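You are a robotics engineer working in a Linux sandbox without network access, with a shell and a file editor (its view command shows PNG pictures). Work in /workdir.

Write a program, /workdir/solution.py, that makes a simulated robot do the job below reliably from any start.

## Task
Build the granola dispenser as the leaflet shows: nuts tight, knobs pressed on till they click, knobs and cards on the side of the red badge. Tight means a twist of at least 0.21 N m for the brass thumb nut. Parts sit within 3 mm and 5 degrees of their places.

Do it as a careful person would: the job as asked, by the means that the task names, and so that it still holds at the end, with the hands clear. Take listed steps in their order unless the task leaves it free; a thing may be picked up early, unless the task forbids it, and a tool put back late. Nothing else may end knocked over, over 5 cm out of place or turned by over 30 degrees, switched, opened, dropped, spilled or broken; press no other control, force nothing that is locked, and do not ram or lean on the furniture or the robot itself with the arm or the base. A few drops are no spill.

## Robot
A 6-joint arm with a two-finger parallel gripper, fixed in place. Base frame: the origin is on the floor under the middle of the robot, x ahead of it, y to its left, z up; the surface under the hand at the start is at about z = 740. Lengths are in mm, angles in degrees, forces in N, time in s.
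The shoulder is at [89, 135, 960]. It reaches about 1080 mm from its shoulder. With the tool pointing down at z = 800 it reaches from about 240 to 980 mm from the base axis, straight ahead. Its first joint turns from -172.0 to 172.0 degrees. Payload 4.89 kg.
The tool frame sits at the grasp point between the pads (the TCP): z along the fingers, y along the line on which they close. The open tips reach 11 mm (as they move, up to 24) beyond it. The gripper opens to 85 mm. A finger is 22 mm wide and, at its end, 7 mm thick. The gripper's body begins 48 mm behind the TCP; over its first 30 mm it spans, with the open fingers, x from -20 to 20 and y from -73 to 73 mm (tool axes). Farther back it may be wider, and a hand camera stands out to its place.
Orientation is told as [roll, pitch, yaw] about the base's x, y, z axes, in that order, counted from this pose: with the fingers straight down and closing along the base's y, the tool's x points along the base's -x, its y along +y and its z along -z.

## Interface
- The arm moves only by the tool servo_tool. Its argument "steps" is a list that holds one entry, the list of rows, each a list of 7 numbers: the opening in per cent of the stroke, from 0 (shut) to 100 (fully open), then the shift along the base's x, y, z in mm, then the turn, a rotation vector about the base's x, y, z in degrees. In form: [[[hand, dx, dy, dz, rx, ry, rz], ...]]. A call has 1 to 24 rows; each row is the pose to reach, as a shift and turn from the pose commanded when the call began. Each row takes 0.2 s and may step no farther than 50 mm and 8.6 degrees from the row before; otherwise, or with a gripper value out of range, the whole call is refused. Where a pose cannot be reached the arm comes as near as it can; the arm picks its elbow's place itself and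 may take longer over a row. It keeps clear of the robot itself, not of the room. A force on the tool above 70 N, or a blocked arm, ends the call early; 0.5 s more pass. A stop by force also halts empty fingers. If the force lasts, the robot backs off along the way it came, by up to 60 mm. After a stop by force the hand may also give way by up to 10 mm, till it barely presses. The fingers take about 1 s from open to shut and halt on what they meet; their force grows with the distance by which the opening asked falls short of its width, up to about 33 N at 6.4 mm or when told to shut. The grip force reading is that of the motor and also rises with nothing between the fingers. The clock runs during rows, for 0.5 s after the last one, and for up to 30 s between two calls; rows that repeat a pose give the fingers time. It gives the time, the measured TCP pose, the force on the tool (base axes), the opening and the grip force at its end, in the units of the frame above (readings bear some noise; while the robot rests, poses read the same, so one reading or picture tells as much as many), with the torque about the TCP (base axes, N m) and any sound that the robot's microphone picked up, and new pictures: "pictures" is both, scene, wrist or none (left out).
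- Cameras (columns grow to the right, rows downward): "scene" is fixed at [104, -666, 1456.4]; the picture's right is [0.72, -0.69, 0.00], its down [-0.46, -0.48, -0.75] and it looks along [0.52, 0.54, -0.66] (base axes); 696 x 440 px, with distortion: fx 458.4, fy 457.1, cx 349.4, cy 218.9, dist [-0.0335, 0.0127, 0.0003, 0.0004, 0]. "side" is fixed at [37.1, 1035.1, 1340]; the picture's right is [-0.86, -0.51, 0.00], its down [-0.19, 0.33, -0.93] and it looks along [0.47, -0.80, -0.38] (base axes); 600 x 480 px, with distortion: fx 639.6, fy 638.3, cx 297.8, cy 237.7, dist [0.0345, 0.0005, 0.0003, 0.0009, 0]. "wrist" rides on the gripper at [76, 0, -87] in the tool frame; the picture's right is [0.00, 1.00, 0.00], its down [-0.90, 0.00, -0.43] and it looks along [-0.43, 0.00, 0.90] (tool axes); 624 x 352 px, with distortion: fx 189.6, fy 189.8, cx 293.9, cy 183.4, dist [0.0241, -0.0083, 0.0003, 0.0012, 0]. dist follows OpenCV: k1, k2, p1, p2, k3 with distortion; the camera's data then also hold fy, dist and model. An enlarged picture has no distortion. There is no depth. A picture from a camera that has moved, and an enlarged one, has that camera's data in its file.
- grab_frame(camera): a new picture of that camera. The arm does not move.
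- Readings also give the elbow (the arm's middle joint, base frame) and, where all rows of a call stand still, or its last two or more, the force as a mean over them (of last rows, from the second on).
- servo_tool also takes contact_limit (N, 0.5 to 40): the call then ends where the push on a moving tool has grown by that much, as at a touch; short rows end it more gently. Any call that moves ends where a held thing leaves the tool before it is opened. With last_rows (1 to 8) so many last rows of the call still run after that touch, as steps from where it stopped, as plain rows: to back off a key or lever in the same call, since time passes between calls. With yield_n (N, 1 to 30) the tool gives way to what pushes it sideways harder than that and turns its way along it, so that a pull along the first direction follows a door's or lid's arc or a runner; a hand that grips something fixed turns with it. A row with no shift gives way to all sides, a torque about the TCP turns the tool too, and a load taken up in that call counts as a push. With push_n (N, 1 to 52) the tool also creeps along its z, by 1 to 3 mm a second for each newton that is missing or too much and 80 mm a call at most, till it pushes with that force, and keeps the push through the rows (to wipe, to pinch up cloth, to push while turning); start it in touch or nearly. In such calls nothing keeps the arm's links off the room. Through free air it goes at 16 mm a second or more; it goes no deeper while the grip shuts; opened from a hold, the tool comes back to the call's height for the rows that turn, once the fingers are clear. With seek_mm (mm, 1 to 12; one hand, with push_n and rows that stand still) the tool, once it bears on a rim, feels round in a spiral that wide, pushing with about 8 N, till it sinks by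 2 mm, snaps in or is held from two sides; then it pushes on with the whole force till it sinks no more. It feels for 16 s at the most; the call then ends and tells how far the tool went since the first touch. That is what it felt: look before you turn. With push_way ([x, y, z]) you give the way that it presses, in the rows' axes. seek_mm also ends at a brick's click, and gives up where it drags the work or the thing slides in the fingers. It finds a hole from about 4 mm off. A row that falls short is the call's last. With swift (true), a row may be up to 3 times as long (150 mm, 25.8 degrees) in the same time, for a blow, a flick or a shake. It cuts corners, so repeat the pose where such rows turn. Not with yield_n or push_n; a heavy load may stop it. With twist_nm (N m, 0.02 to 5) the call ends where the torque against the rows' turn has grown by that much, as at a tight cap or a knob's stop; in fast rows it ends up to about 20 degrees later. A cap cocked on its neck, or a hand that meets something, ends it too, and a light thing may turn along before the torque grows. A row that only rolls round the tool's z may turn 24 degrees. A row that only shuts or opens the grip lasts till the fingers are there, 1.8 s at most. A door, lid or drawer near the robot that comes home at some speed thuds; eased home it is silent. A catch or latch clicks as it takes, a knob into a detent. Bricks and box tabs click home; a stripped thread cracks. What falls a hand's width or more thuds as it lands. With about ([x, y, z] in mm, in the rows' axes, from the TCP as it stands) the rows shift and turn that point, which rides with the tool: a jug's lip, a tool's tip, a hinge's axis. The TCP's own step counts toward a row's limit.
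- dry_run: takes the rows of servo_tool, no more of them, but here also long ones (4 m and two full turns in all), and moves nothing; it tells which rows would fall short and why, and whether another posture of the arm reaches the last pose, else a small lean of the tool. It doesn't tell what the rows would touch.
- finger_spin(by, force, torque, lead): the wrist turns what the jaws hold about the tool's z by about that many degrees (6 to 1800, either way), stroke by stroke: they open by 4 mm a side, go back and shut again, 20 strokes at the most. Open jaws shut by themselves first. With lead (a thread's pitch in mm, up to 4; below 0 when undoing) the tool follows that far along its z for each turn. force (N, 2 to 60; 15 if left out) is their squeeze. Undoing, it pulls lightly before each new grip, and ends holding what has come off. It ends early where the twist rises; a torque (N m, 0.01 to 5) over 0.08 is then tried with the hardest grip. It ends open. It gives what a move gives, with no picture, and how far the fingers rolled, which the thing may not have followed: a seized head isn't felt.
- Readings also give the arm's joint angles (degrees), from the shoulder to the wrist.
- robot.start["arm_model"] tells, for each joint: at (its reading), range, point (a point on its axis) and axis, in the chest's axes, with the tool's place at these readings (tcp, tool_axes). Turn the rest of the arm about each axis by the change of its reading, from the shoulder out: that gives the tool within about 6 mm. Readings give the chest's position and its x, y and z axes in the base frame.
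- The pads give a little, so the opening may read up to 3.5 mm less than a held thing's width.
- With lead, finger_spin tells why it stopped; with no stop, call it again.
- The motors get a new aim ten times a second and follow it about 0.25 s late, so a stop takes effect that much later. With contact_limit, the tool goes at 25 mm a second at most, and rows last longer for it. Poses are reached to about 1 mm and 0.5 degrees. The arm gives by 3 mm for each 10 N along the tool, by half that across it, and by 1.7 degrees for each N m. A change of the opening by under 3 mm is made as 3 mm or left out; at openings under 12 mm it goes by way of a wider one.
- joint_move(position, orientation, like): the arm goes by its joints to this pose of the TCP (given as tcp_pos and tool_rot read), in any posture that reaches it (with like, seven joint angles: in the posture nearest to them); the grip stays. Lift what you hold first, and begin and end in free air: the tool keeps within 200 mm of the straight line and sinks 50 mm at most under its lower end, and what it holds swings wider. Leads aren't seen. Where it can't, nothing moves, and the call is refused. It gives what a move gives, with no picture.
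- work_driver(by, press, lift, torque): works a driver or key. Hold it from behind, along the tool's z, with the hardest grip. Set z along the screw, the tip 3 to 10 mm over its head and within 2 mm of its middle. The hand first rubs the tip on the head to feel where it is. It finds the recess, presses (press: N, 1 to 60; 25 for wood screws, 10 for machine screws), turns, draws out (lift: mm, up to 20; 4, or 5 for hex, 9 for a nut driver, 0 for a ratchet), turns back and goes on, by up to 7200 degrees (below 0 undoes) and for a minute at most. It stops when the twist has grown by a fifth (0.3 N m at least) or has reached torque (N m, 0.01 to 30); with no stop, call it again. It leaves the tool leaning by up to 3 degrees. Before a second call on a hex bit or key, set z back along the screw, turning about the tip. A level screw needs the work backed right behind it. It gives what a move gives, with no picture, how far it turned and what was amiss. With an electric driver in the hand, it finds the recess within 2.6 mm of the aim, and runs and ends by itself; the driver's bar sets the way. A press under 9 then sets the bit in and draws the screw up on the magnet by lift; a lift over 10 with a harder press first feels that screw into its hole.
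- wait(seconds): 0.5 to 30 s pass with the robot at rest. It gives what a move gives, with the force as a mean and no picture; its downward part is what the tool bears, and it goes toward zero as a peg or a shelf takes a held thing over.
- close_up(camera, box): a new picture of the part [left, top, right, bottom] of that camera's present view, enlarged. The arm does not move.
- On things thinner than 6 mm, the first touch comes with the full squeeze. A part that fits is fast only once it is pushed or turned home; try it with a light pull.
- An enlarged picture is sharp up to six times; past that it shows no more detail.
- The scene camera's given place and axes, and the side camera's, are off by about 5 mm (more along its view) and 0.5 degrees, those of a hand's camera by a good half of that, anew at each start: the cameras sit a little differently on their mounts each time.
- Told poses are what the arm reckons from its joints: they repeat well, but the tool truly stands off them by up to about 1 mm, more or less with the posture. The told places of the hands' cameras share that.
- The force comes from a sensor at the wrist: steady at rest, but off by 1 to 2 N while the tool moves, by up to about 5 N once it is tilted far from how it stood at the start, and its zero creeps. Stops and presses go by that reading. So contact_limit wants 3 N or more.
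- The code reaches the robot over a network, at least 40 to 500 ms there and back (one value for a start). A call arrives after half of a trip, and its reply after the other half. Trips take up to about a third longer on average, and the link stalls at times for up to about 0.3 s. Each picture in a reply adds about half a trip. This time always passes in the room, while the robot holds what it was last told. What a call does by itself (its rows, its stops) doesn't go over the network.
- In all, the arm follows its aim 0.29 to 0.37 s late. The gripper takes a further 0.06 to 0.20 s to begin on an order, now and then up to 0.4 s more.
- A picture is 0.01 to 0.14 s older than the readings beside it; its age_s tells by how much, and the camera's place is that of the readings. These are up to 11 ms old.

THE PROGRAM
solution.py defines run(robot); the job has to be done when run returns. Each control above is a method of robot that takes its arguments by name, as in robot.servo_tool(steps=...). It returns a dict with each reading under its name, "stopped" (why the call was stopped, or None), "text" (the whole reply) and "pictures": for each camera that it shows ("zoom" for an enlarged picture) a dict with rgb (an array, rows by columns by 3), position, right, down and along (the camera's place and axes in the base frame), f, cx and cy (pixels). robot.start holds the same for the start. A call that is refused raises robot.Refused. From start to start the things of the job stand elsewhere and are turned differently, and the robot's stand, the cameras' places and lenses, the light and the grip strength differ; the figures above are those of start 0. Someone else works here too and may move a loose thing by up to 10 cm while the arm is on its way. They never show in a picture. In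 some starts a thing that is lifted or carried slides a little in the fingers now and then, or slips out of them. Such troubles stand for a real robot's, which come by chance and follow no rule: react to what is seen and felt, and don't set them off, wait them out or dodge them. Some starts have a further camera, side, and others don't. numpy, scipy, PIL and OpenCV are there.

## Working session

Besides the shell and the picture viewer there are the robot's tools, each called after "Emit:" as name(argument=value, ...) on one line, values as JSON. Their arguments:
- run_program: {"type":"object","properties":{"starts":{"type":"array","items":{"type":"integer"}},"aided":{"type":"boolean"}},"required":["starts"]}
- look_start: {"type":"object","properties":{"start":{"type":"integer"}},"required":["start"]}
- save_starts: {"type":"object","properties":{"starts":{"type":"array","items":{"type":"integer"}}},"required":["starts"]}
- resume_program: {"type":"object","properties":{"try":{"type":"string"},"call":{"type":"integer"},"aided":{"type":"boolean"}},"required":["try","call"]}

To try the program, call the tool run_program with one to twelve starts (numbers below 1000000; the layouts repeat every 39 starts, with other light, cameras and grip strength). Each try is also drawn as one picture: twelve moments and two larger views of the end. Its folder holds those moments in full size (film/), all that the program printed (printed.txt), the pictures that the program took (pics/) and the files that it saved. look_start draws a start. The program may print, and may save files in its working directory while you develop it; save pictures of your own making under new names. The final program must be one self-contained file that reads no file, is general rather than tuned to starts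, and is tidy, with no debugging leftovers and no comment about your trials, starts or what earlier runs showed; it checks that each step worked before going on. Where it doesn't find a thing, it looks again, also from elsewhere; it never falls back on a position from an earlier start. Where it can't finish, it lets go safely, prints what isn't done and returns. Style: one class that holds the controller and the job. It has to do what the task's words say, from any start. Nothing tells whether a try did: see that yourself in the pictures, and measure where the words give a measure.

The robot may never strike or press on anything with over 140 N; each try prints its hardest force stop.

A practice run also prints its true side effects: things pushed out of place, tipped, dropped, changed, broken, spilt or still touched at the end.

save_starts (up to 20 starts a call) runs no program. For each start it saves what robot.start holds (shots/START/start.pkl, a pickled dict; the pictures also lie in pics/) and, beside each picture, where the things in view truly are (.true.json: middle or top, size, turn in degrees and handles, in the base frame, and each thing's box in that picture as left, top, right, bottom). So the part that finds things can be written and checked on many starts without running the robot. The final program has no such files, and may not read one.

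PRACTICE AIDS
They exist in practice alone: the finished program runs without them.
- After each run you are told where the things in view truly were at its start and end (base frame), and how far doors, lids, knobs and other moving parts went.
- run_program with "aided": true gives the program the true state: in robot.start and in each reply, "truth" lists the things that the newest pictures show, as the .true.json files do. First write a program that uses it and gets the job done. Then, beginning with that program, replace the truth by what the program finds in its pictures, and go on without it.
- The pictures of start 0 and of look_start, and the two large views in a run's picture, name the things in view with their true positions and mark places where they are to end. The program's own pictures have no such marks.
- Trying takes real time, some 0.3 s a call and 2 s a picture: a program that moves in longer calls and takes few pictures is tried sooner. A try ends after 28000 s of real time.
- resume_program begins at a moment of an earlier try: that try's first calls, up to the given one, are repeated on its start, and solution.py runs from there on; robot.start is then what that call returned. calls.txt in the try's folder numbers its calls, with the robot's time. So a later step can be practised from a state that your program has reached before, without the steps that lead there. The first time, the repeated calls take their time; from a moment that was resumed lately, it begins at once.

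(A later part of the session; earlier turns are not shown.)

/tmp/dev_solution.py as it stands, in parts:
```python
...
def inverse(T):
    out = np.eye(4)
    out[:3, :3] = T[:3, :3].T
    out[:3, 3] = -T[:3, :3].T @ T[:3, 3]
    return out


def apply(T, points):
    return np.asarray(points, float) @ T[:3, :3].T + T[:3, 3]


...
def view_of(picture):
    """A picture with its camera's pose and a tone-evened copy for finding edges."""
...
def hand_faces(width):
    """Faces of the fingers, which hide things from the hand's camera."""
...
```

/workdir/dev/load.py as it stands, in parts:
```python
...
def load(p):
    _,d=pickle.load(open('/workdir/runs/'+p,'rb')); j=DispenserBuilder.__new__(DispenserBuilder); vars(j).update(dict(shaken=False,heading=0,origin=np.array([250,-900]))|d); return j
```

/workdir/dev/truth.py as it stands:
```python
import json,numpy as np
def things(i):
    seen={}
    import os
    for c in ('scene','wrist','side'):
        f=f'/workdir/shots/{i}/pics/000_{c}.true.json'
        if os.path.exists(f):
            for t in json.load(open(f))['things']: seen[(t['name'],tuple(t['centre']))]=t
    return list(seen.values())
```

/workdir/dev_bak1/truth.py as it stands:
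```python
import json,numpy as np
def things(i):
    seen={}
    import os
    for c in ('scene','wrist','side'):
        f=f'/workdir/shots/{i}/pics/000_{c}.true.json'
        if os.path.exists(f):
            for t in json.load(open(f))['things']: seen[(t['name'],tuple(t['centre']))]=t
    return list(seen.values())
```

Emit:
run_program(starts=[201,202,203,204,205,206,207,208,209,210])

```text
start 201: the program ran to its end; ended at 1846 s after 719 calls; force stops 0; side effects: none; picture: runs/051_start201/film.png
truly, at the start (base frame, mm): crumb catcher middle [562.0, -71.0, 748.0], turned -91.0 degrees; wooden bridge middle [658.0, -29.0, 745.0], turned -94.0 degrees; dispenser chute middle [916.0, -121.0, 758.0], turned -109.0 degrees; wheel housing middle [704.0, 170.0, 770.0], turned -69.0 degrees; hopper seal middle [587.0, 302.0, 747.0], turned -173.0 degrees; clear hopper middle [811.0, 188.0, 792.0], turned 86.0 degrees; hopper lid middle [836.0, 359.0, 754.0], turned 21.0 degrees; paddle wheel middle [597.0, 145.0, 759.0], turned -98.0 degrees; orange granola card middle [592.0, -426.0, 771.0], turned -54.0 degrees; dispenser chute middle [764.0, -254.0, 758.0], turned 13.0 degrees; wheel housing middle [589.0, -542.0, 770.0], turned 63.0 degrees; hopper seal middle [717.0, -514.0, 747.0], turned 69.0 degrees; clear hopper middle [886.0, -276.0, 792.0], turned -95.0 degrees; hopper lid middle [902.0, -481.0, 754.0], turned -56.0 degrees; paddle wheel middle [610.0, -232.0, 759.0], turned -102.0 degrees; teal muesli card middle [628.0, -400.0, 771.0], turned -54.0 degrees
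truly, at the end (base frame, mm): crumb catcher middle [795.0, -51.0, 759.0], turned -90.0 degrees; wooden bridge middle [795.0, -50.0, 843.0], turned -90.0 degrees; dispenser chute middle [794.0, 1.0, 844.0], turned 179.0 degrees; wheel housing middle [794.0, 2.0, 885.0], turned -91.0 degrees; hopper seal middle [794.0, 1.0, 917.0], turned 179.0 degrees; clear hopper middle [790.0, 1.0, 964.0], turned -91.0 degrees; hopper lid middle [794.0, 1.0, 1023.0], turned -1.0 degrees; paddle wheel middle [784.0, 2.0, 888.0], turned -91.0 degrees; orange granola card middle [745.0, 1.0, 1014.0], turned -91.0 degrees; dispenser chute middle [794.0, -103.0, 844.0], turned -91.0 degrees; wheel housing middle [793.0, -104.0, 885.0], turned 89.0 degrees; hopper seal middle [794.0, -104.0, 917.0], turned 89.0 degrees; clear hopper middle [789.0, -105.0, 964.0], turned -91.0 degrees; hopper lid middle [793.0, -105.0, 1023.0], turned -91.0 degrees; paddle wheel middle [784.0, -104.0, 888.0], turned -91.0 degrees; teal muesli card middle [745.0, -104.0, 1014.0], turned -90.0 degrees
While fitting the bridge: the bridge slipped out of the fingers.
While fitting the housing: the housing could not be picked up.
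While fitting the seal: the seal slipped out of the fingers.
The dispenser is built.

start 202: the program ran to its end; ended at 1753 s after 603 calls; force stops 0; side effects: none; picture: runs/051_start202/film.png
truly, at the start (base frame, mm): crumb catcher middle [567.0, -22.0, 748.0], turned -88.0 degrees; wooden bridge middle [665.0, -51.0, 745.0], turned -90.0 degrees; dispenser chute middle [732.0, 137.0, 758.0], turned -86.0 degrees; wheel housing middle [670.0, 253.0, 770.0], turned 92.0 degrees; hopper seal middle [644.0, 361.0, 747.0], turned -77.0 degrees; clear hopper middle [844.0, 174.0, 792.0], turned 19.0 degrees; hopper lid middle [824.0, 347.0, 754.0], turned -164.0 degrees; paddle wheel middle [568.0, 142.0, 759.0], turned -69.0 degrees; orange granola card middle [546.0, -405.0, 771.0], turned -109.0 degrees; dispenser chute middle [708.0, -237.0, 758.0], turned -105.0 degrees; wheel housing middle [1034.0, -311.0, 770.0], turned 174.0 degrees; hopper seal middle [571.0, -533.0, 747.0], turned 6.0 degrees; clear hopper middle [824.0, -279.0, 792.0], turned -91.0 degrees; hopper lid middle [770.0, -426.0, 754.0], turned -46.0 degrees; paddle wheel middle [602.0, -232.0, 759.0], turned -97.0 degrees; teal muesli card middle [588.0, -419.0, 771.0], turned -109.0 degrees
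truly, at the end (base frame, mm): crumb catcher middle [795.0, -51.0, 759.0], turned -91.0 degrees; wooden bridge middle [796.0, -50.0, 843.0], turned -90.0 degrees; dispenser chute middle [796.0, 2.0, 844.0], turned -180.0 degrees; wheel housing middle [797.0, 3.0, 885.0], turned 90.0 degrees; hopper seal middle [797.0, 3.0, 917.0], turned -89.0 degrees; clear hopper middle [792.0, 3.0, 964.0], turned -89.0 degrees; hopper lid middle [796.0, 3.0, 1023.0], turned -179.0 degrees; paddle wheel middle [785.0, 3.0, 888.0], turned -89.0 degrees; orange granola card middle [748.0, 3.0, 1014.0], turned -89.0 degrees; dispenser chute middle [797.0, -102.0, 844.0], turned -180.0 degrees; wheel housing middle [797.0, -103.0, 885.0], turned 90.0 degrees; hopper seal middle [797.0, -103.0, 917.0], turned 90.0 degrees; clear hopper middle [793.0, -103.0, 964.0], turned -90.0 degrees; hopper lid middle [797.0, -102.0, 1023.0], turned 0.0 degrees; paddle wheel middle [787.0, -103.0, 888.0], turned -90.0 degrees; teal muesli card middle [748.0, -103.0, 1014.0], turned -90.0 degrees
The dispenser is built.

start 203: the program ran to its end; ended at 1782 s after 731 calls; force stops 0; side effects: none; picture: runs/051_start203/film.png
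truly, at the start (base frame, mm): crumb catcher middle [556.0, -145.0, 748.0], turned -87.0 degrees; wooden bridge middle [668.0, -102.0, 745.0], turned -83.0 degrees; dispenser chute middle [729.0, 84.0, 758.0], turned -98.0 degrees; wheel housing middle [672.0, 198.0, 770.0], turned 2.0 degrees; hopper seal middle [689.0, 306.0, 747.0], turned 83.0 degrees; clear hopper middle [840.0, 147.0, 792.0], turned -71.0 degrees; hopper lid middle [812.0, 276.0, 754.0], turned -98.0 degrees; paddle wheel middle [607.0, 119.0, 759.0], turned -82.0 degrees; orange granola card middle [633.0, -502.0, 771.0], turned -52.0 degrees; dispenser chute middle [942.0, -164.0, 758.0], turned 91.0 degrees; wheel housing middle [753.0, -354.0, 770.0], turned -90.0 degrees; hopper seal middle [613.0, -609.0, 747.0], turned -103.0 degrees; clear hopper middle [902.0, -341.0, 792.0], turned -28.0 degrees; hopper lid middle [913.0, -510.0, 754.0], turned -53.0 degrees; paddle wheel middle [625.0, -310.0, 759.0], turned -94.0 degrees; teal muesli card middle [668.0, -475.0, 771.0], turned -52.0 degrees
truly, at the end (base frame, mm): crumb catcher middle [794.0, -100.0, 759.0], turned -90.0 degrees; wooden bridge middle [794.0, -100.0, 843.0], turned -90.0 degrees; dispenser chute middle [795.0, -49.0, 844.0], turned 180.0 degrees; wheel housing middle [795.0, -49.0, 885.0], turned -90.0 degrees; hopper seal middle [794.0, -49.0, 917.0], turned 0.0 degrees; clear hopper middle [790.0, -49.0, 964.0], turned -90.0 degrees; hopper lid middle [794.0, -50.0, 1023.0], turned -90.0 degrees; paddle wheel middle [785.0, -48.0, 888.0], turned -90.0 degrees; orange granola card middle [745.0, -49.0, 1014.0], turned -90.0 degrees; dispenser chute middle [794.0, -153.0, 844.0], turned 0.0 degrees; wheel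 housing middle [794.0, -153.0, 885.0], turned -90.0 degrees; hopper seal middle [794.0, -153.0, 917.0], turned 0.0 degrees; clear hopper middle [790.0, -154.0, 964.0], turned -90.0 degrees; hopper lid middle [794.0, -155.0, 1023.0], turned 0.0 degrees; paddle wheel middle [785.0, -153.0, 888.0], turned -90.0 degrees; teal muesli card middle [746.0, -154.0, 1014.0], turned -90.0 degrees
While fitting the knob: the knob slipped out of the fingers.
While fitting the knob: the knob slipped out of the fingers.
The dispenser is built.

start 204: the program ran to its end; ended at 1574 s after 637 calls; force stops 0; side effects: none; picture: runs/051_start204/film.png
truly, at the start (base frame, mm): crumb catcher middle [598.0, -1.0, 748.0], turned -89.0 degrees; wooden bridge middle [711.0, -1.0, 745.0], turned -90.0 degrees; dispenser chute middle [743.0, 189.0, 758.0], turned 9.0 degrees; wheel housing middle [756.0, 310.0, 770.0], turned -91.0 degrees; hopper seal middle [679.0, 375.0, 747.0], turned -91.0 degrees; clear hopper middle [897.0, 241.0, 792.0], turned 35.0 degrees; hopper lid middle [880.0, 413.0, 754.0], turned 27.0 degrees; paddle wheel middle [644.0, 189.0, 759.0], turned -89.0 degrees; orange granola card middle [678.0, -297.0, 771.0], turned -95.0 degrees; dispenser chute middle [743.0, -527.0, 758.0], turned 168.0 degrees; wheel housing middle [747.0, -202.0, 770.0], turned -107.0 degrees; hopper seal middle [825.0, -317.0, 747.0], turned -91.0 degrees; clear hopper middle [875.0, -199.0, 792.0], turned -85.0 degrees; hopper lid middle [855.0, -416.0, 754.0], turned -82.0 degrees; paddle wheel middle [644.0, -212.0, 759.0], turned -75.0 degrees; teal muesli card middle [722.0, -301.0, 771.0], turned -95.0 degrees
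truly, at the end (base frame, mm): crumb catcher middle [845.0, 0.0, 759.0], turned -90.0 degrees; wooden bridge middle [845.0, 0.0, 843.0], turned -90.0 degrees; dispenser chute middle [846.0, 52.0, 844.0], turned -90.0 degrees; wheel housing middle [846.0, 51.0, 885.0], turned -90.0 degrees; hopper seal middle [845.0, 51.0, 917.0], turned -90.0 degrees; clear hopper middle [841.0, 51.0, 964.0], turned -90.0 degrees; hopper lid middle [845.0, 50.0, 1023.0], turned 1.0 degrees; paddle wheel middle [835.0, 50.0, 888.0], turned -90.0 degrees; orange granola card middle [796.0, 50.0, 1014.0], turned -89.0 degrees; dispenser chute middle [845.0, -53.0, 844.0], turned 89.0 degrees; wheel housing middle [845.0, -53.0, 885.0], turned -91.0 degrees; hopper seal middle [845.0, -54.0, 917.0], turned 179.0 degrees; clear hopper middle [842.0, -54.0, 964.0], turned -91.0 degrees; hopper lid middle [846.0, -54.0, 1023.0], turned -91.0 degrees; paddle wheel middle [836.0, -54.0, 888.0], turned -91.0 degrees; teal muesli card middle [798.0, -53.0, 1014.0], turned -91.0 degrees
The dispenser is built.

start 205: the program ran to its end; ended at 1452 s after 598 calls; force stops 0; side effects: none; picture: runs/051_start205/film.png
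truly, at the start (base frame, mm): crumb catcher middle [557.0, -86.0, 748.0], turned -89.0 degrees; wooden bridge middle [666.0, -112.0, 745.0], turned -84.0 degrees; dispenser chute middle [647.0, 234.0, 758.0], turned -25.0 degrees; wheel housing middle [754.0, 221.0, 770.0], turned 87.0 degrees; hopper seal middle [681.0, 346.0, 747.0], turned -167.0 degrees; clear hopper middle [842.0, 107.0, 792.0], turned -19.0 degrees; hopper lid middle [862.0, 313.0, 754.0], turned -180.0 degrees; paddle wheel middle [608.0, 69.0, 759.0], turned -104.0 degrees; orange granola card middle [548.0, -454.0, 771.0], turned -75.0 degrees; dispenser chute middle [566.0, -356.0, 758.0], turned 11.0 degrees; wheel housing middle [713.0, -369.0, 770.0], turned -111.0 degrees; hopper seal middle [787.0, -477.0, 747.0], turned 81.0 degrees; clear hopper middle [828.0, -356.0, 792.0], turned -82.0 degrees; hopper lid middle [942.0, -514.0, 754.0], turned 83.0 degrees; paddle wheel middle [600.0, -284.0, 759.0], turned -90.0 degrees; teal muesli card middle [590.0, -442.0, 771.0], turned -75.0 degrees
truly, at the end (base frame, mm): crumb catcher middle [795.0, -100.0, 759.0], turned -90.0 degrees; wooden bridge middle [796.0, -100.0, 843.0], turned -90.0 degrees; dispenser chute middle [796.0, -47.0, 844.0], turned -90.0 degrees; wheel housing middle [796.0, -47.0, 885.0], turned 89.0 degrees; hopper seal middle [795.0, -47.0, 917.0], turned 179.0 degrees; clear hopper middle [791.0, -47.0, 964.0], turned -91.0 degrees; hopper lid middle [795.0, -46.0, 1023.0], turned 179.0 degrees; paddle wheel middle [786.0, -47.0, 888.0], turned -91.0 degrees; orange granola card middle [747.0, -46.0, 1014.0], turned -91.0 degrees; dispenser chute middle [797.0, -151.0, 844.0], turned 0.0 degrees;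 wheel housing middle [797.0, -151.0, 885.0], turned -90.0 degrees; hopper seal middle [797.0, -150.0, 917.0], turned 0.0 degrees; clear hopper middle [793.0, -150.0, 964.0], turned -90.0 degrees; hopper lid middle [797.0, -150.0, 1023.0], turned 90.0 degrees; paddle wheel middle [787.0, -150.0, 888.0], turned -92.0 degrees; teal muesli card middle [749.0, -149.0, 1014.0], turned -90.0 degrees
The dispenser is built.

start 206: the program ran to its end; ended at 2025 s after 700 calls; force stops 0; side effects: none; picture: runs/051_start206/film.png
truly, at the start (base frame, mm): crumb catcher middle [904.0, -37.0, 748.0], turned 89.0 degrees; wooden bridge middle [785.0, -58.0, 745.0], turned 86.0 degrees; dispenser chute middle [692.0, -268.0, 758.0], turned 15.0 degrees; wheel housing middle [782.0, -366.0, 770.0], turned -5.0 degrees; hopper seal middle [750.0, -465.0, 747.0], turned 132.0 degrees; clear hopper middle [593.0, -268.0, 792.0], turned 179.0 degrees; hopper lid middle [627.0, -411.0, 754.0], turned 88.0 degrees; paddle wheel middle [818.0, -248.0, 759.0], turned 85.0 degrees; orange granola card middle [874.0, 340.0, 771.0], turned 75.0 degrees; dispenser chute middle [643.0, 169.0, 758.0], turned 98.0 degrees; wheel housing middle [702.0, 275.0, 770.0], turned 90.0 degrees; hopper seal middle [693.0, 397.0, 747.0], turned 93.0 degrees; clear hopper middle [520.0, 188.0, 792.0], turned -34.0 degrees; hopper lid middle [577.0, 367.0, 754.0], turned -5.0 degrees; paddle wheel middle [814.0, 185.0, 759.0], turned 87.0 degrees; teal muesli card middle [832.0, 351.0, 771.0], turned 75.0 degrees
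truly, at the end (base frame, mm): crumb catcher middle [655.0, -50.0, 759.0], turned 89.0 degrees; wooden bridge middle [655.0, -50.0, 843.0], turned 90.0 degrees; dispenser chute middle [654.0, -102.0, 844.0], turned -90.0 degrees; wheel housing middle [654.0, -102.0, 885.0], turned -90.0 degrees; hopper seal middle [654.0, -103.0, 917.0], turned -180.0 degrees; clear hopper middle [657.0, -103.0, 964.0], turned 90.0 degrees; hopper lid middle [653.0, -103.0, 1023.0], turned 90.0 degrees; paddle wheel middle [664.0, -102.0, 888.0], turned 90.0 degrees; orange granola card middle [701.0, -102.0, 1014.0], turned 90.0 degrees; dispenser chute middle [654.0, 2.0, 844.0], turned 0.0 degrees; wheel housing middle [654.0, 2.0, 885.0], turned 90.0 degrees; hopper seal middle [653.0, 1.0, 917.0], turned 90.0 degrees; clear hopper middle [658.0, 1.0, 964.0], turned 90.0 degrees; hopper lid middle [654.0, 0.0, 1023.0], turned 0.0 degrees; paddle wheel middle [665.0, 2.0, 888.0], turned 90.0 degrees; teal muesli card middle [702.0, 1.0, 1014.0], turned 90.0 degrees
While fitting the knob: no clear way for the arm.
The dispenser is built.

start 207: the program ran to its end; ended at 2100 s after 856 calls; force stops 0; side effects: none; picture: runs/051_start207/film.png
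truly, at the start (base frame, mm): crumb catcher middle [564.0, 40.0, 748.0], turned -85.0 degrees; wooden bridge middle [668.0, 62.0, 745.0], turned -95.0 degrees; dispenser chute middle [691.0, 247.0, 758.0], turned -171.0 degrees; wheel housing middle [598.0, 343.0, 770.0], turned 70.0 degrees; hopper seal middle [725.0, 390.0, 747.0], turned -73.0 degrees; clear hopper middle [857.0, 277.0, 792.0], turned 154.0 degrees; hopper lid middle [858.0, 424.0, 754.0], turned 60.0 degrees; paddle wheel middle [594.0, 249.0, 759.0], turned -77.0 degrees; orange granola card middle [572.0, -373.0, 771.0], turned -87.0 degrees; dispenser chute middle [640.0, -268.0, 758.0], turned -64.0 degrees; wheel housing middle [755.0, -156.0, 770.0], turned -72.0 degrees; hopper seal middle [733.0, -361.0, 747.0], turned 115.0 degrees; clear hopper middle [904.0, -172.0, 792.0], turned -120.0 degrees; hopper lid middle [861.0, -374.0, 754.0], turned -72.0 degrees; paddle wheel middle [592.0, -126.0, 759.0], turned -64.0 degrees; teal muesli card middle [616.0, -370.0, 771.0], turned -87.0 degrees
truly, at the end (base frame, mm): crumb catcher middle [796.0, 50.0, 759.0], turned -90.0 degrees; wooden bridge middle [795.0, 50.0, 843.0], turned -90.0 degrees; dispenser chute middle [795.0, 102.0, 844.0], turned 90.0 degrees; wheel housing middle [794.0, 102.0, 885.0], turned 90.0 degrees; hopper seal middle [794.0, 103.0, 917.0], turned -90.0 degrees; clear hopper middle [791.0, 103.0, 964.0], turned -90.0 degrees; hopper lid middle [795.0, 103.0, 1023.0], turned -1.0 degrees; paddle wheel middle [785.0, 102.0, 888.0], turned -90.0 degrees; orange granola card middle [747.0, 103.0, 1014.0], turned -90.0 degrees; dispenser chute middle [796.0, -2.0, 844.0], turned -90.0 degrees; wheel housing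 middle [796.0, -3.0, 885.0], turned -90.0 degrees; hopper seal middle [797.0, -2.0, 917.0], turned 90.0 degrees; clear hopper middle [793.0, -2.0, 964.0], turned -91.0 degrees; hopper lid middle [797.0, -2.0, 1023.0], turned -2.0 degrees; paddle wheel middle [786.0, -2.0, 888.0], turned -90.0 degrees; teal muesli card middle [748.0, -1.0, 1014.0], turned -92.0 degrees
While fitting the nut: the nut slipped out of the fingers.
While fitting the nut: the nut slipped out of the fingers.
While fitting the card: the card slipped out of the fingers.
While fitting the lid: the lid slipped out of the fingers.
The dispenser is built.

start 208: the program ran to its end; ended at 2081 s after 734 calls; force stops 0; side effects: none; picture: runs/051_start208/film.png
truly, at the start (base frame, mm): crumb catcher middle [549.0, -14.0, 748.0], turned -90.0 degrees; wooden bridge middle [666.0, -22.0, 745.0], turned -87.0 degrees; dispenser chute middle [705.0, 195.0, 758.0], turned -95.0 degrees; wheel housing middle [849.0, 432.0, 770.0], turned 180.0 degrees; hopper seal middle [584.0, 371.0, 747.0], turned 147.0 degrees; clear hopper middle [819.0, 230.0, 792.0], turned -93.0 degrees; hopper lid middle [829.0, 340.0, 754.0], turned -88.0 degrees; paddle wheel middle [597.0, 212.0, 759.0], turned -116.0 degrees; orange granola card middle [565.0, -390.0, 771.0], turned -111.0 degrees; dispenser chute middle [716.0, -199.0, 758.0], turned -85.0 degrees; wheel housing middle [595.0, -283.0, 770.0], turned 175.0 degrees; hopper seal middle [784.0, -456.0, 747.0], turned 4.0 degrees; clear hopper middle [701.0, -299.0, 792.0], turned -90.0 degrees; hopper lid middle [919.0, -444.0, 754.0], turned -25.0 degrees; paddle wheel middle [613.0, -193.0, 759.0], turned -86.0 degrees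; teal muesli card middle [606.0, -405.0, 771.0], turned -111.0 degrees
truly, at the end (base frame, mm): crumb catcher middle [796.0, 1.0, 759.0], turned -90.0 degrees; wooden bridge middle [796.0, 0.0, 843.0], turned -90.0 degrees; dispenser chute middle [796.0, 53.0, 844.0], turned -180.0 degrees; wheel housing middle [797.0, 53.0, 885.0], turned 90.0 degrees; hopper seal middle [797.0, 52.0, 917.0], turned 90.0 degrees; clear hopper middle [793.0, 52.0, 964.0], turned -90.0 degrees; hopper lid middle [797.0, 52.0, 1023.0], turned -90.0 degrees; paddle wheel middle [786.0, 52.0, 888.0], turned -90.0 degrees; orange granola card middle [749.0, 52.0, 1014.0], turned -90.0 degrees; dispenser chute middle [796.0, -53.0, 844.0], turned -90.0 degrees; wheel housing middle [796.0, -52.0, 885.0], turned 90.0 degrees; hopper seal middle [795.0, -53.0, 917.0], turned 0.0 degrees; clear hopper middle [792.0, -53.0, 964.0], turned -91.0 degrees; hopper lid middle [795.0, -53.0, 1023.0], turned -1.0 degrees; paddle wheel middle [786.0, -52.0, 888.0], turned -91.0 degrees; teal muesli card middle [747.0, -53.0, 1014.0], turned -91.0 degrees
While fitting the housing: the housing slipped out of the fingers.
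While fitting the knob: the knob slipped out of the fingers.
The dispenser is built.

start 209: the program ran to its end; ended at 1467 s after 628 calls; force stops 0; side effects: none; picture: runs/051_start209/film.png
truly, at the start (base frame, mm): crumb catcher middle [568.0, 21.0, 748.0], turned -90.0 degrees; wooden bridge middle [671.0, 42.0, 745.0], turned -84.0 degrees; dispenser chute middle [711.0, 250.0, 758.0], turned 84.0 degrees; wheel housing middle [665.0, 342.0, 770.0], turned -114.0 degrees; hopper seal middle [618.0, 455.0, 747.0], turned 52.0 degrees; clear hopper middle [827.0, 256.0, 792.0], turned -101.0 degrees; hopper lid middle [774.0, 404.0, 754.0], turned -4.0 degrees; paddle wheel middle [605.0, 258.0, 759.0], turned -94.0 degrees; orange granola card middle [581.0, -355.0, 771.0], turned -99.0 degrees; dispenser chute middle [738.0, -212.0, 758.0], turned -105.0 degrees; wheel housing middle [959.0, -68.0, 770.0], turned -168.0 degrees; hopper seal middle [710.0, -359.0, 747.0], turned -122.0 degrees; clear hopper middle [860.0, -214.0, 792.0], turned 22.0 degrees; hopper lid middle [833.0, -400.0, 754.0], turned -42.0 degrees; paddle wheel middle [594.0, -168.0, 759.0], turned -92.0 degrees; teal muesli card middle [625.0, -361.0, 771.0], turned -99.0 degrees
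truly, at the end (base frame, mm): crumb catcher middle [795.0, 50.0, 759.0], turned -90.0 degrees; wooden bridge middle [795.0, 51.0, 843.0], turned -91.0 degrees; dispenser chute middle [796.0, 103.0, 844.0], turned -1.0 degrees; wheel housing middle [797.0, 103.0, 885.0], turned -90.0 degrees; hopper seal middle [796.0, 102.0, 917.0], turned 0.0 degrees; clear hopper middle [792.0, 102.0, 964.0], turned -90.0 degrees; hopper lid middle [796.0, 101.0, 1023.0], turned 0.0 degrees; paddle wheel middle [786.0, 103.0, 888.0], turned -90.0 degrees; orange granola card middle [748.0, 100.0, 1014.0], turned -89.0 degrees; dispenser chute middle [795.0, -1.0, 844.0], turned 179.0 degrees; wheel housing middle [795.0, 0.0, 885.0], turned 90.0 degrees; hopper seal middle [795.0, -1.0, 917.0], turned -90.0 degrees; clear hopper middle [791.0, -1.0, 964.0], turned -90.0 degrees; hopper lid middle [795.0, -1.0, 1023.0], turned 1.0 degrees; paddle wheel middle [784.0, -1.0, 888.0], turned -90.0 degrees; teal muesli card middle [746.0, -2.0, 1014.0], turned -90.0 degrees
While fitting the seal: the seal could not be picked up.
The dispenser is built.

start 210: the program ran to its end; ended at 2423 s after 921 calls; force stops 0; side effects: none; picture: runs/051_start210/film.png
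truly, at the start (base frame, mm): crumb catcher middle [667.0, -94.0, 748.0], turned -86.0 degrees; wooden bridge middle [759.0, -47.0, 745.0], turned -89.0 degrees; dispenser chute middle [806.0, 140.0, 758.0], turned -89.0 degrees; wheel housing middle [796.0, 248.0, 770.0], turned -63.0 degrees; hopper seal middle [732.0, 345.0, 747.0], turned -64.0 degrees; clear hopper middle [915.0, 167.0, 792.0], turned -74.0 degrees; hopper lid middle [899.0, 296.0, 754.0], turned -88.0 degrees; paddle wheel middle [678.0, 182.0, 759.0], turned -59.0 degrees; orange granola card middle [665.0, -409.0, 771.0], turned -73.0 degrees; dispenser chute middle [810.0, -294.0, 758.0], turned 31.0 degrees; wheel housing middle [904.0, -300.0, 770.0], turned -66.0 degrees; hopper seal middle [795.0, -411.0, 747.0], turned -93.0 degrees; clear hopper middle [1034.0, -233.0, 792.0], turned 77.0 degrees; hopper lid middle [968.0, -464.0, 754.0], turned 153.0 degrees; paddle wheel middle [678.0, -249.0, 759.0], turned -93.0 degrees; teal muesli card middle [707.0, -396.0, 771.0], turned -73.0 degrees
truly, at the end (base frame, mm): crumb catcher middle [896.0, -50.0, 759.0], turned -90.0 degrees; wooden bridge middle [896.0, -50.0, 843.0], turned -90.0 degrees; dispenser chute middle [896.0, 3.0, 844.0], turned 180.0 degrees; wheel housing middle [896.0, 3.0, 885.0], turned -91.0 degrees; hopper seal middle [896.0, 3.0, 917.0], turned -91.0 degrees; clear hopper middle [735.0, 217.0, 792.0], turned 90.0 degrees; hopper lid middle [899.0, 296.0, 754.0], turned -88.0 degrees; paddle wheel middle [886.0, 3.0, 888.0], turned -91.0 degrees; orange granola card middle [665.0, -409.0, 771.0], turned -73.0 degrees; dispenser chute middle [895.0, -101.0, 844.0], turned -90.0 degrees; wheel housing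 middle [895.0, -101.0, 885.0], turned -90.0 degrees; hopper seal middle [894.0, -101.0, 917.0], turned 0.0 degrees; clear hopper middle [1034.0, -233.0, 792.0], turned 77.0 degrees; hopper lid middle [968.0, -464.0, 754.0], turned 153.0 degrees; paddle wheel middle [885.0, -101.0, 888.0], turned -91.0 degrees; teal muesli card middle [707.0, -396.0, 771.0], turned -73.0 degrees
While fitting the bridge: the bridge slipped out of the fingers.
While fitting the hopper: the hopper could not be picked up.
While fitting the hopper: the hopper slipped out of the fingers.
Stopped: the hopper could not be fitted.
Not done: left hopper, right hopper, left card, right card, left lid, right lid.
```

```bash
cd /workdir/dev; python3 an.py 051 1500 | cut -c1-700
```

```text
051_start201 calls 718 The dispenser is built. | 
   bridge0@109 bridge slipped out of the fingers; s280@121 bridge(669,-31,744)t0 0.55/0.83/23.0; s30@129 bridge(669,-31,745)t0 0.70/0.86/41.9#17; chute1@244 hand 0.43#65; housing1@280 housing 0.13#86; 
   housing1@282 housing could not be picked up; s280@294 housing(552,-578,771)t0 0.42/0.99/9.1; s30@302 housing(552,-578,770)t0 0.67/0.99/33.1#87; seal-1@474 hand 0.09#171; seal-1@474 hand 0.10#172; seal-1@474 hand 0.43#173; seal-1@474 hand 0.40#174; seal-1@474 hand 0.28#175; seal-1@474 hand 0.32#176; 
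   seal-1@475 seal slipped out of the fingers; s280@487 seal(585,287,748)t2 0.64/0.83/12.8; s30@495 seal(585,288,747)t1 0.79/0.90/22.6#177; hopper1@593 hand 0.28#214; hopper1@593 hand 0.40#215
051_start202 calls 602 The dispenser is built. | 
051_start203 calls 730 The dispenser is built. | 
   knob1@364 knob slipped out of the fingers; s280@376 knob(694,-454,761)t90 0.67/1.00/10.1; s30@384 knob(693,-455,757)t90 0.62/0.93/10.4#132; @393 take knob 15>1 t90 c21; 
   knob1@409 knob slipped out of the fingers; s280@421 knob(708,-339,754)t1 0.50/0.93/7.2; s30@429 knob(707,-340,749)t180 0.59/1.00/9.4#140; @434 take knob 30>60 t90 c13; s280@468 knob(595,-367,755)t92 0.54/0.97/6.4; s30@476 knob(594,-367,757)t90 0.61/0.99/11.4#149; @480 take knob 1>0 t90 c4; seal1@561 hand 0.30#184
051_start204 calls 636 The dispenser is built. | @344 take knob 15>45 t60 c49; s280@377 knob(654,256,757)t90 0.62/1.00/8.6; s30@385 knob(655,256,756)t91 0.67/0.99/13.8#125; @389 take knob 0>1 t90 c4
051_start205 calls 597 The dispenser is built. | card-1 probes3
051_start206 calls 699 The dispenser is built. | @141 take nut 15>15 t0 c5; @161 take nut 0>0 t0 c1; @338 take knob 40>61 t90 c43; 
   knob-1@352 lear way for the arm; s280@374 knob(689,267,758)t89 0.46/0.98/3.6; s30@382 knob(689,267,756)t87 0.63/1.00/12.0#127; @391 take knob 0>3 t90 c4; knob-1 probes9
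051_start207 calls 855 The dispenser is built. | 
   nut-1@126 nut slipped out of the fingers; s280@138 nut(659,527,748)t176 0.47/0.77/4.7; s30@146 nut(658,527,749)t176 0.54/0.95/9.5#26; @150 take nut 60>46 t75 c70; 
   nut-1@168 nut slipped out of the fingers; s280@188 nut(525,150,748)t176 0.42/0.77/2.5; s30@197 nut(525,151,748)t175 0.52/0.90/8.5#33; @201 take nut 60>41 t75 c72; s280@234 nut(591,134,755)t91 0.47/0.89/2.8; s30@242 nut(592,133,753)t90 0.63/0.93/10.6#42; @242 take nut 30>45 t15 c18; s280@275 nut(583,135,751)t174 0.45/0.62/5.2; s30@283 nut(584,136,748)t3 0.72/0.91/11.7#49; @310 take nut 0>0 t0 c1; knob-1@498 hand 0.40#149; knob1@530 hand 0.43#168; 
   card1@698 card slipped out of the fingers; s30@718 card(615,-371,770)t90 0.67/0.44/5.2#249; 
   lid1@801 lid slipped out of the fingers; s280@813 lid(863,-371,754)t1 0.66/0.99/20.7; s30@821 lid(863,-371,754)t0 0.80/0.99/36.1#273
051_start208 calls 733 The dispenser is built. | s280@161 nut(722,482,748)t3 0.78/0.91/11.7; s30@171 nut(722,483,748)t3 0.79/0.95/13.6#31; @171 take nut 30>30 t0 c31; @192 take nut 0>0 t0 c1; 
   housing1@299 housing slipped out of the fingers; s280@311 housing(597,-290,769)t0 0.63/1.00/32.2; s30@319 housing(597,-290,770)t0 0.74/0.99/42.8#85; 
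   knob1@457 knob slipped out of the fingers; s280@469 knob(781,-339,757)t91 0.61/0.98/7.1; s30@477 knob(781,-339,757)t90 0.65/0.98/10.9#146; @486 take knob 45>45 t90 c20
051_start209 calls 627 The dispenser is built. | seal1@410 seal 0.09#142; 
   seal1@412 seal could not be picked up; s280@424 seal(704,-439,747)t3 0.70/0.85/14.8; s30@432 seal(704,-439,747)t0 0.86/1.00/28.4#143
051_start210 calls 917 Not done: left hopper, right hopper, lef | 
   bridge0@108 bridge slipped out of the fingers; s280@120 bridge(761,-48,745)t1 0.72/0.86/57.4; s30@128 bridge(761,-48,745)t0 0.82/0.85/70.0#17; @475 take hopper 45>45 t0 c24; hopper-1@480 hopper 0.36#162; 
   hopper-1@485 hopper could not be picked up; s280@497 hopper(1067,270,796)t118 0.34/0.96/8.8; s30@503 hopper(1060,274,804)t120 0.38/0.68/19.7#163; @507 take hopper 0>0 t0 c1; s280@538 hopper(739,193,792)t0 0.51/0.46/43.5; s30@546 hopper(740,193,792)t0 0.57/0.61/62.6#172; @546 take hopper 0>0 t0 c1; s280@576 hopper(748,193,792)t0 0.47/0.74/40.2; s30@584 hopper(741,193,791)t0 0.55/0.56/59.0#179; @584 take hopper 0>0 t0 c1; s280@614 hopper(748,193,792)t1 0.47/0.76/39.0; s30@622 hopper(740,193,792)t0 0.57/0.56/62.8#186; @622 take hopper 0>0 t0 c1; s280@652 hopper(748,193,792)t1 0.48/0.75/41.6; s30@660 hopper(740,193,792)t0 0.57/0.57/62.3#193; @660 take hopper 0>0 t0 c1; s280@690 hopper(747,193
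   hopper-1@751 hopper slipped out of the fingers; s30@771 hopper(746,200,793)t1 0.07/0.89/-51.3#212; s280@771 hopper(730,310,789)t90 0.45/0.50/21.9; s30@780 hopper(726,309,786)t90 0.48/0.69/37.2#213; @784 take hopper 45>45 t0 c11; s280@817 hopper(738,224,792)t0 0.45/0.93/37.5; s30@825 hopper(734,228,792)t0 0.57/0.63/61.4#222; @825 take hopper 0>0 t0 c1; s280@8
```

```bash
cd /workdir/runs/051_start210 && awk '/checkpoint hopper -1/{f=1} f' log.txt | cut -c1-190 | head -90
```

```text
 475 checkpoint hopper -1
 475 TAKE hopper [1070.32  276.48  739.8 ] r[  0.     0.   -84.68] lean 45 -> 45 to tilt 0 [896.8    2.37] cost 24.4  width 3 t 1248.4
 477    measure hopper moved [8.24 4.26 0.  ] r[ 0.    0.   -3.55] 0.39 #161
 480    measure hopper moved [-0.47  2.17  0.  ] r[0.   0.   1.04] 0.36 #162
 483    grip 0.0 20.2 [-1.8 -1.2 -1.7]
 485 TROUBLE the hopper could not be picked up
 485 look for hopper [1077.48  269.21  739.8 ] r[  0.     0.   -87.18]
 497    sighting hopper 280 range(0, 16, 4) [1067.11  269.92  796.01] tilt 118 share 0.34 colour 0.96 merit 8.8
 497    sighting hopper 280 range(0, 16, 4) [1130.28  277.09  794.22] tilt 0 share 0.30 colour 0.82 merit 3.0
 497    sighting hopper 280 range(0, 16, 4) [1101.42  273.45  793.76] tilt 1 share 0.29 colour 0.72 merit -0.6
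 503    sighting hopper 30 range(0, 28, 4) [1059.99  274.2   804.23] tilt 120 share 0.38 colour 0.68 merit 19.7
 503    sighting hopper 30 range(0, 28, 4) [1081.32  281.07  796.64] tilt 179 share 0.33 colour 0.87 merit 7.9
 503    sighting hopper 30 range(0, 28, 4) [1051.15  252.73  803.02] tilt 135 share 0.27 colour 0.52 merit -5.7
 503    confirm hopper 3 [1112.11  276.44  841.53] r[ 92.08 -88.72 -51.33] #163
 505    measure nut moved [-0.1   0.26  0.  ] r[0. 0. 0.] 0.8 #164
 507    measure nut moved [-0.1   0.04  0.  ] r[0. 0. 0.] 0.79 #165
 507    studs apart 230.05760820841496
 507 TAKE hopper [918.97 167.55 739.8 ] r[  0.    0.  -74.3] lean 0 -> 0 to tilt 0 [743.7 192.6] cost 0.9 PARK width 3 t 1331.4
 510    measure hopper moved [0.17 0.   0.  ] r[ 0.    0.   -0.05] 0.69 #166
 513    measure hopper moved [ 0.3  -0.04  0.  ] r[0.   0.   0.07] 0.64 #167
 516    grip 2.9 21.7 [-0.6  1.3  0.1]
 517    measure hopper moved [ 0.8  -0.06  0.  ] r[ 0.    0.   -0.41] 0.61 #168
 517    grasp off plan [-0.12  0.53 -0.3 ] r[-0.04  0.03  0.47]
 517    in hand [-0.09  0.09  0.23] r[ 0.    0.14 -0.01] 0.62 #169
 521    in hand [0.   0.15 0.  ] r[ 0.   -0.   -0.05] 0.66 #170
 521    in hand [-0.    0.08 -0.13] r[-0.   -0.04 -0.02] 0.67 #171
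 523    stop touch [-0.3  1.2  0.5]
 526 look for hopper [743.83 192.38 739.92] r[ -0.17  -0.07 -89.97]
 538    sighting hopper 280 range(0, 16, 4) [739.42 192.82 791.73] tilt 0 share 0.51 colour 0.46 merit 43.5
 538    sighting hopper 280 range(0, 16, 4) [851.59 447.2  798.44] tilt 1 share 0.26 colour 0.32 merit -4.1
 538    sighting hopper 280 range(0, 16, 4) [739.31 162.44 794.14] tilt 1 share 0.22 colour 0.70 merit -16.4
 546    sighting hopper 30 range(0, 28, 4) [740.14 192.68 791.51] tilt 0 share 0.57 colour 0.61 merit 62.6
 546    confirm hopper 4 [743.88 192.55 739.43] r[ -0.11  -0.05 -90.07] #172
 546 TAKE hopper [743.88 192.55 739.8 ] r[ -0.    -0.   -90.07] lean 0 -> 0 to tilt 0 [743.7 192.6] cost 0.8 PARK width 3 t 1421.2
 548    measure hopper moved [ 0.01 -0.2   0.  ] r[0.   0.   0.08] 0.66 #173
 551    measure hopper moved [0.06 0.15 0.  ] r[ 0.    0.   -0.04] 0.64 #174
 554    grip 2.9 21.6 [-0.5  1.5  0.2]
 555    measure hopper moved [ 0.46 -0.35  0.  ] r[ 0.    0.   -0.54] 0.64 #175
 555    grasp off plan [-0.44  0.58 -0.1 ] r[-0.12 -0.45  0.48]
 555    in hand [-0.05  0.09  0.26] r[-0.    0.11 -0.05] 0.65 #176
 559    in hand [0.   0.12 0.  ] r[ 0.   -0.   -0.06] 0.66 #177
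 559    in hand [-0.01  0.08 -0.09] r[-0.   -0.01 -0.03] 0.66 #178
 561    stop touch [-0.3  0.8  0.8]
 564 look for hopper [744.51 192.3  739.74] r[  0.06  -0.33 -89.99]
 576    sighting hopper 280 range(0, 16, 4) [747.85 192.91 791.55] tilt 0 share 0.47 colour 0.74 merit 40.2
 576    sighting hopper 280 range(0, 16, 4) [852.7  450.93 793.04] tilt 1 share 0.24 colour 0.24 merit -4.3
 576    sighting hopper 280 range(0, 16, 4) [741.18 223.67 796.81] tilt 1 share 0.21 colour 0.76 merit -16.7
 584    sighting hopper 30 range(0, 28, 4) [740.81 192.93 791.41] tilt 0 share 0.55 colour 0.56 merit 59.0
 584    confirm hopper 4 [744.61 192.91 739.35] r[ -0.01  -0.02 -90.06] #179
 584 TAKE hopper [744.61 192.91 739.8 ] r[ -0.    -0.   -90.06] lean 0 -> 0 to tilt 0 [743.7 192.6] cost 0.8 PARK width 3 t 1522.5
 586    measure hopper moved [ 0.29 -0.12  0.  ] r[0.   0.   0.02] 0.67 #180
 589    measure hopper moved [-0.07 -0.1   0.  ] r[0.   0.   0.05] 0.64 #181
 592    grip 2.9 21.6 [-0.4  0.6  0.2]
 593    measure hopper moved [ 0.63 -0.18  0.  ] r[ 0.    0.   -0.45] 0.65 #182
 593    grasp off plan [-0.45  0.54  0.  ] r[-0.04  0.06  0.46]
 593    in hand [-0.05  0.09  0.25] r[-0.   -0.01 -0.03] 0.65 #183
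 597    in hand [-0.    0.16  0.  ] r[-0.   -0.   -0.12] 0.64 #184
 597    in hand [ 0.01  0.07 -0.19] r[-0.    0.09 -0.09] 0.65 #185
 599    stop touch [-0.4  1.2  0.5]
 602 look for hopper [743.82 192.74 739.66] r[  0.01   0.06 -89.96]
 614    sighting hopper 280 range(0, 16, 4) [748.15 193.25 791.6 ] tilt 1 share 0.47 colour 0.76 merit 39.0
 614    sighting hopper 280 range(0, 16, 4) [852.22 451.46 789.96] tilt 1 share 0.27 colour 0.33 merit -3.2
 614    sighting hopper 280 range(0, 16, 4) [739.18 162.99 793.97] tilt 1 share 0.21 colour 0.71 merit -17.4
 622    sighting hopper 30 range(0, 28, 4) [740.   193.2  791.54] tilt 0 share 0.57 colour 0.56 merit 62.8
 622    confirm hopper 4 [743.8  193.14 739.48] r[ -0.03  -0.05 -90.11] #186
 622 TAKE hopper [743.8  193.14 739.8 ] r[ -0.    -0.   -90.11] lean 0 -> 0 to tilt 0 [743.7 192.6] cost 0.8 PARK width 3 t 1623.0
 624    measure hopper moved [ 0.33 -0.3   0.  ] r[0.   0.   0.04] 0.68 #187
 627    measure hopper moved [0.05 0.25 0.  ] r[0.   0.   0.06] 0.63 #188
 630    grip 2.9 21.6 [0.6 0.4 0.9]
 631    measure hopper moved [ 0.59 -0.34  0.  ] r[ 0.    0.   -0.45] 0.64 #189
 631    grasp off plan [-0.37  0.43  0.1 ] r[0.17 0.05 0.35]
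 631    in hand [-0.01  0.1   0.25] r[-0.    0.02 -0.08] 0.64 #190
 635    in hand [ 0.    0.36 -0.  ] r[-0.   -0.   -0.16] 0.61 #191
 635    in hand [-0.06  0.39  0.06] r[-0.    0.03 -0.11] 0.62 #192
 637    stop touch [-0.2  1.3  0.6]
 640 look for hopper [744.42 191.98 739.91] r[ -0.09  -0.33 -90.05]
 652    sighting hopper 280 range(0, 16, 4) [748.01 193.   791.8 ] tilt 1 share 0.48 colour 0.75 merit 41.6
 652    sighting hopper 280 range(0, 16, 4) [852.15 449.84 795.93] tilt 2 share 0.25 colour 0.20 merit -3.0
 652    sighting hopper 280 range(0, 16, 4) [740.6  223.1  794.59] tilt 2 share 0.24 colour 0.73 merit -11.6
 660    sighting hopper 30 range(0, 28, 4) [740.43 192.9  791.53] tilt 0 share 0.57 colour 0.57 merit 62.3
 660    confirm hopper 4 [744.17 192.87 739.47] r[ -0.04  -0.01 -90.25] #193
 660 TAKE hopper [744.17 192.87 739.8 ] r[ -0.    -0.   -90.25] lean 0 -> 0 to tilt 0 [743.7 192.6] cost 0.8 PARK width 3 t 1724.0
 662    measure hopper moved [ 0.26 -0.28  0.  ] r[0.   0.   0.04] 0.68 #194
 665    measure hopper moved [0.09 0.03 0.  ] r[ 0.  0. -0.] 0.63 #195
 668    grip 2.9 21.3 [-0.1  0.6  0.3]
 669    measure hopper moved [0.48 0.03 0.  ] r[ 0.    0.   -0.42] 0.64 #196
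 669    grasp off plan [-0.55  0.65 -0.2 ] r[-0.21 -0.2   0.51]
 669    in hand [-0.06  0.1   0.29] r[-0.    0.11 -0.03] 0.64 #197
 673    in hand [0.   0.04 0.  ] r[ 0.   -0.   -0.07] 0.67 #198
 673    in hand [ 0.01  0.04 -0.02] r[-0.    0.01 -0.07] 0.67 #199
```

```bash
cd /workdir/dev && grep found ../runs/051_start210/log.txt | cut -c1-900; cat sh2.py | head -20; python3 sh2.py 2 0.8 051s210:161,162,163,172; ls ../runs/051_start210/ | head -30; ls ../runs/051_start210/pics | head -5
```

```text
  46 found [('seal', (731.0), (343.0), 26), ('lid', (897.0), (294.0), 92), ('seal', (792.0), (-413.0), 87), ('lid', (965.0), (-467.0), 63), ('bridge', (758.0), (-50.0), 91), ('chute', (805.0), (138.0), 0), ('catcher', (665.0), (-96.0), 94), ('stand', (893.0), (-53.0), -90), ('chute', (808.0), (-296.0), 30), ('housing', (795.0), (246.0), 117), ('wheel', (686.0), (186.0), -59), ('holder', (683.0), (-405.0), -73), ('knob', (687.0), (-317.0), 0), ('wheel', (687.0), (-252.0), -93), ('knob', (637.0), (297.0), 0), ('housing', (902.0), (-302.0), 113), ('nut', (656.0), (412.0), 0), ('hopper', (917.0), (166.0), -74), ('nut', (841.0), (392.0), 0), ('hopper', (1071.0), (276.0), -83), ('easel', (1040.0), (38.0), -86), ('leaflet', (1052.0), (38.0), -86), ('stranger', (736.0), (-782.0), 90), ('stranger', (803.0), (-881.0), 45), ('stranger', (872.0), (-742.0), 3), ('stranger', (1066.0), (-243.0), 77), (
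import sys,pickle,glob
from body import *; from draw import *; from mont import mont
ims=[];lab=[]
for a in sys.argv[3:]:
    d,idx=a.split(':'); S=pickle.load(open(glob.glob('/workdir/runs/%s/save.pkl'%d.replace('s','_start'))[0],'rb'))
    for i in eval('['+idx+']'): ims.append(overlay(S[i][1],[(S[i][0],S[i][2])])); lab.append('%s #%d'%(d,i))
mont(ims,int(sys.argv[1]),labels=lab,scale=float(sys.argv[2]))
calls.txt
ck_bridge0.pkl
ck_catcher0.pkl
ck_chute-1.pkl
ck_chute1.pkl
ck_hopper-1.pkl
ck_housing-1.pkl
ck_housing1.pkl
ck_knob-1.pkl
ck_knob1.pkl
ck_nut-1.pkl
ck_nut1.pkl
ck_seal-1.pkl
ck_seal1.pkl
ck_tr108.pkl
ck_tr485.pkl
ck_tr751.pkl
ck_wheel-1.pkl
ck_wheel1.pkl
film
film.png
log.txt
pics
printed.txt
save.pkl
solution.py
trace.txt
000_scene.json
000_scene.png
000_side.json
000_side.png
000_wrist.json
```

View /tmp/a.png

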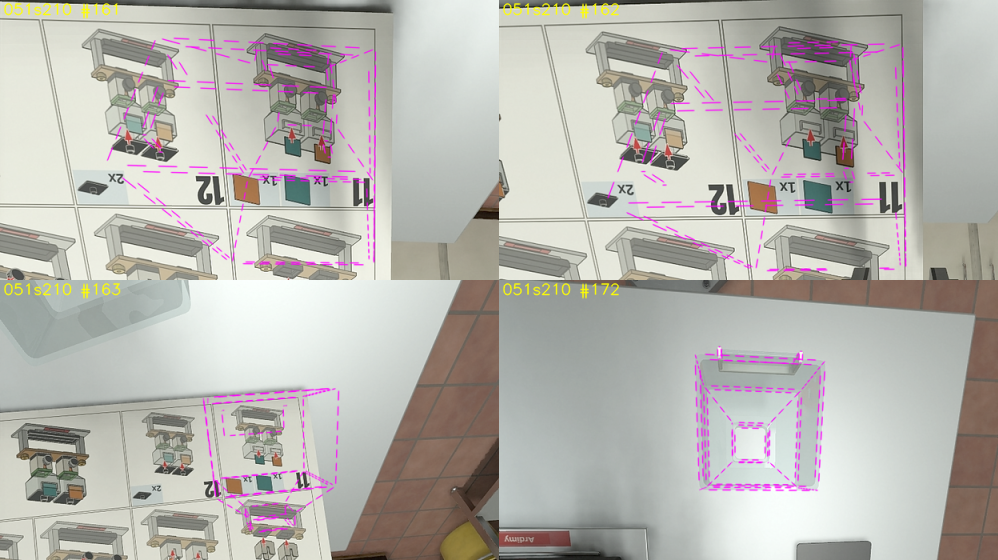

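```bash
cd /workdir/dev && cat load.py; ls ../runs/051_start210/pics | sed -n 6,12p; ls ../runs/051_start210/pics | wc -l; head -c 700 ../runs/051_start210/pics/001_zoom.json 2>/dev/null; sed -n 1,6p ../runs/051_start210/trace.txt | cut -c1-200; cat sv.py | head -30
```

```text
import sys,time; sys.path.insert(0,'/workdir')
import solution
from solution import *
def load(p):
    _,d=pickle.load(open('/workdir/runs/'+p,'rb')); j=DispenserBuilder.__new__(DispenserBuilder); vars(j).update(dict(shaken=False,heading=0,origin=np.array([250,-900]))|d); return j
000_wrist.png
003_zoom.json
003_zoom.png
005_zoom.json
005_zoom.png
008_zoom.json
008_zoom.png
628
1 servo_tool {} 24x[   0.   -148.92  712.94   60.66    0.35    4.99   -5.88] -> [465.6, 555.5, 1096.7] [0.0, 5.0, -5.7] F[0.3, -0.3, 0.1] M[0.05, 0.03, -0.02] w0.0  []
3 servo_tool {} 11x[   0.    -30.13 -298.31   -0.01    0.      0.     -0.02] -> [435.4, 257.6, 1096.9] [0.1, 5.0, -5.7] F[0.3, 0.4, 0.2] M[-0.05, 0.05, -0.01] w0.0  []
5 servo_tool {} 11x[   0.    -30.13 -298.46   -0.06   -0.03    0.     -0.02] -> [405.9, -41.4, 1096.3] [0.0, 5.0, -5.7] F[-0.2, 0.4, 0.1] M[-0.03, -0.02, 0.0] w0.0  []
7 servo_tool {} 11x[   0.    -30.31 -298.33    0.09    0.      0.     -0.02] -> [375.2, -339.5, 1096.7] [0.0, 5.1, -5.7] F[0.1, 0.5, 0.2] M[-0.08, 0.03, 0.01] w0.0  []
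9 servo_tool {} 11x[   0.    -30.18 -298.42   -0.01   -0.     -0.03   -0.02] -> [345.4, -637.8, 1096.4] [0.0, 5.1, -5.7] F[-0.2, 0.7, 0.4] M[-0.06, -0.02, -0.01] w0.0  []
11 servo_tool {} 9x[  0.   174.21 133.14   0.07  -0.    -0.03  -0.02] -> [519.8, -504.3, 1096.5] [0.0, 5.1, -5.7] F[-0.1, -0.2, 0.3] M[0.03, -0.02, 0.01] w0.0  []
import pickle
from body import *
from truth import things as truth
def survey(s):
    st,ps=pickle.load(open(f'/workdir/runs/012_start{s}/survey.pkl','rb'))
    return st,[view_of(p) for p in ps]
STARTS=[0,1,2,3,4,5,6,7,8,9,11,17]
```

```bash
cd /workdir/dev && cat ../runs/051_start210/pics/003_zoom.json | tr -d ' \n' | cut -c1-500; echo; cat >> load.py <<'EOF'
import json,glob,re
def pics(run,j,lo,hi,corr=False):
    out=[]
    for f in sorted(glob.glob('/workdir/runs/%s/pics/*_zoom.json'%run),key=lambda f:int(os.path.basename(f).split('_')[0])):
        n=int(os.path.basename(f).split('_')[0])
        if lo<=n<=hi:
            p=json.load(open(f)); p['rgb']=cv2.imread(f[:-4]+'png')[...,::-1].copy()
            v=view_of(p); v.hand,v.fingers=v.T@inverse(j.mount),hand_faces(0); v.told=v.hand@j.mount; v.T=v.told@(j.correction if corr else np.eye(4)); v.blockers=apply(v.hand,v.fingers); v.n=n; out.append(v)
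    return out
EOF
grep -n "leaflet\|found" ../runs/051_start210/log.txt | cut -c1-60 | head -3; ls ../runs/051_start210/pics/*zoom.png | head -24 | xargs -n1 basename | tr '\n' ' '
```

```text
{"position":[398.3,562.5,1190.0],"right":[0.0994,0.9951,0.0017],"down":[0.9319,-0.0938,0.3502],"along":[0.3486,-0.0333,-0.9367],"f":382.7,"cx":314.5,"cy":344.8,"age_s":0.018}

1:  46 leaflet 1.19 [1039.9   37.6  740. ] r[  0.   0. -86.]
2:  46 found [('seal', (731.0), (343.0), 26), ('lid', (897.0
003_zoom.png 005_zoom.png 008_zoom.png 010_zoom.png 013_zoom.png 015_zoom.png 018_zoom.png 020_zoom.png 023_zoom.png 025_zoom.png 028_zoom.png 030_zoom.png 033_zoom.png 035_zoom.png 038_zoom.png 040_zoom.png 043_zoom.png 045_zoom.png 047_zoom.png 050_zoom.png 052_zoom.png 055_zoom.png 057_zoom.png 060_zoom.png 
```

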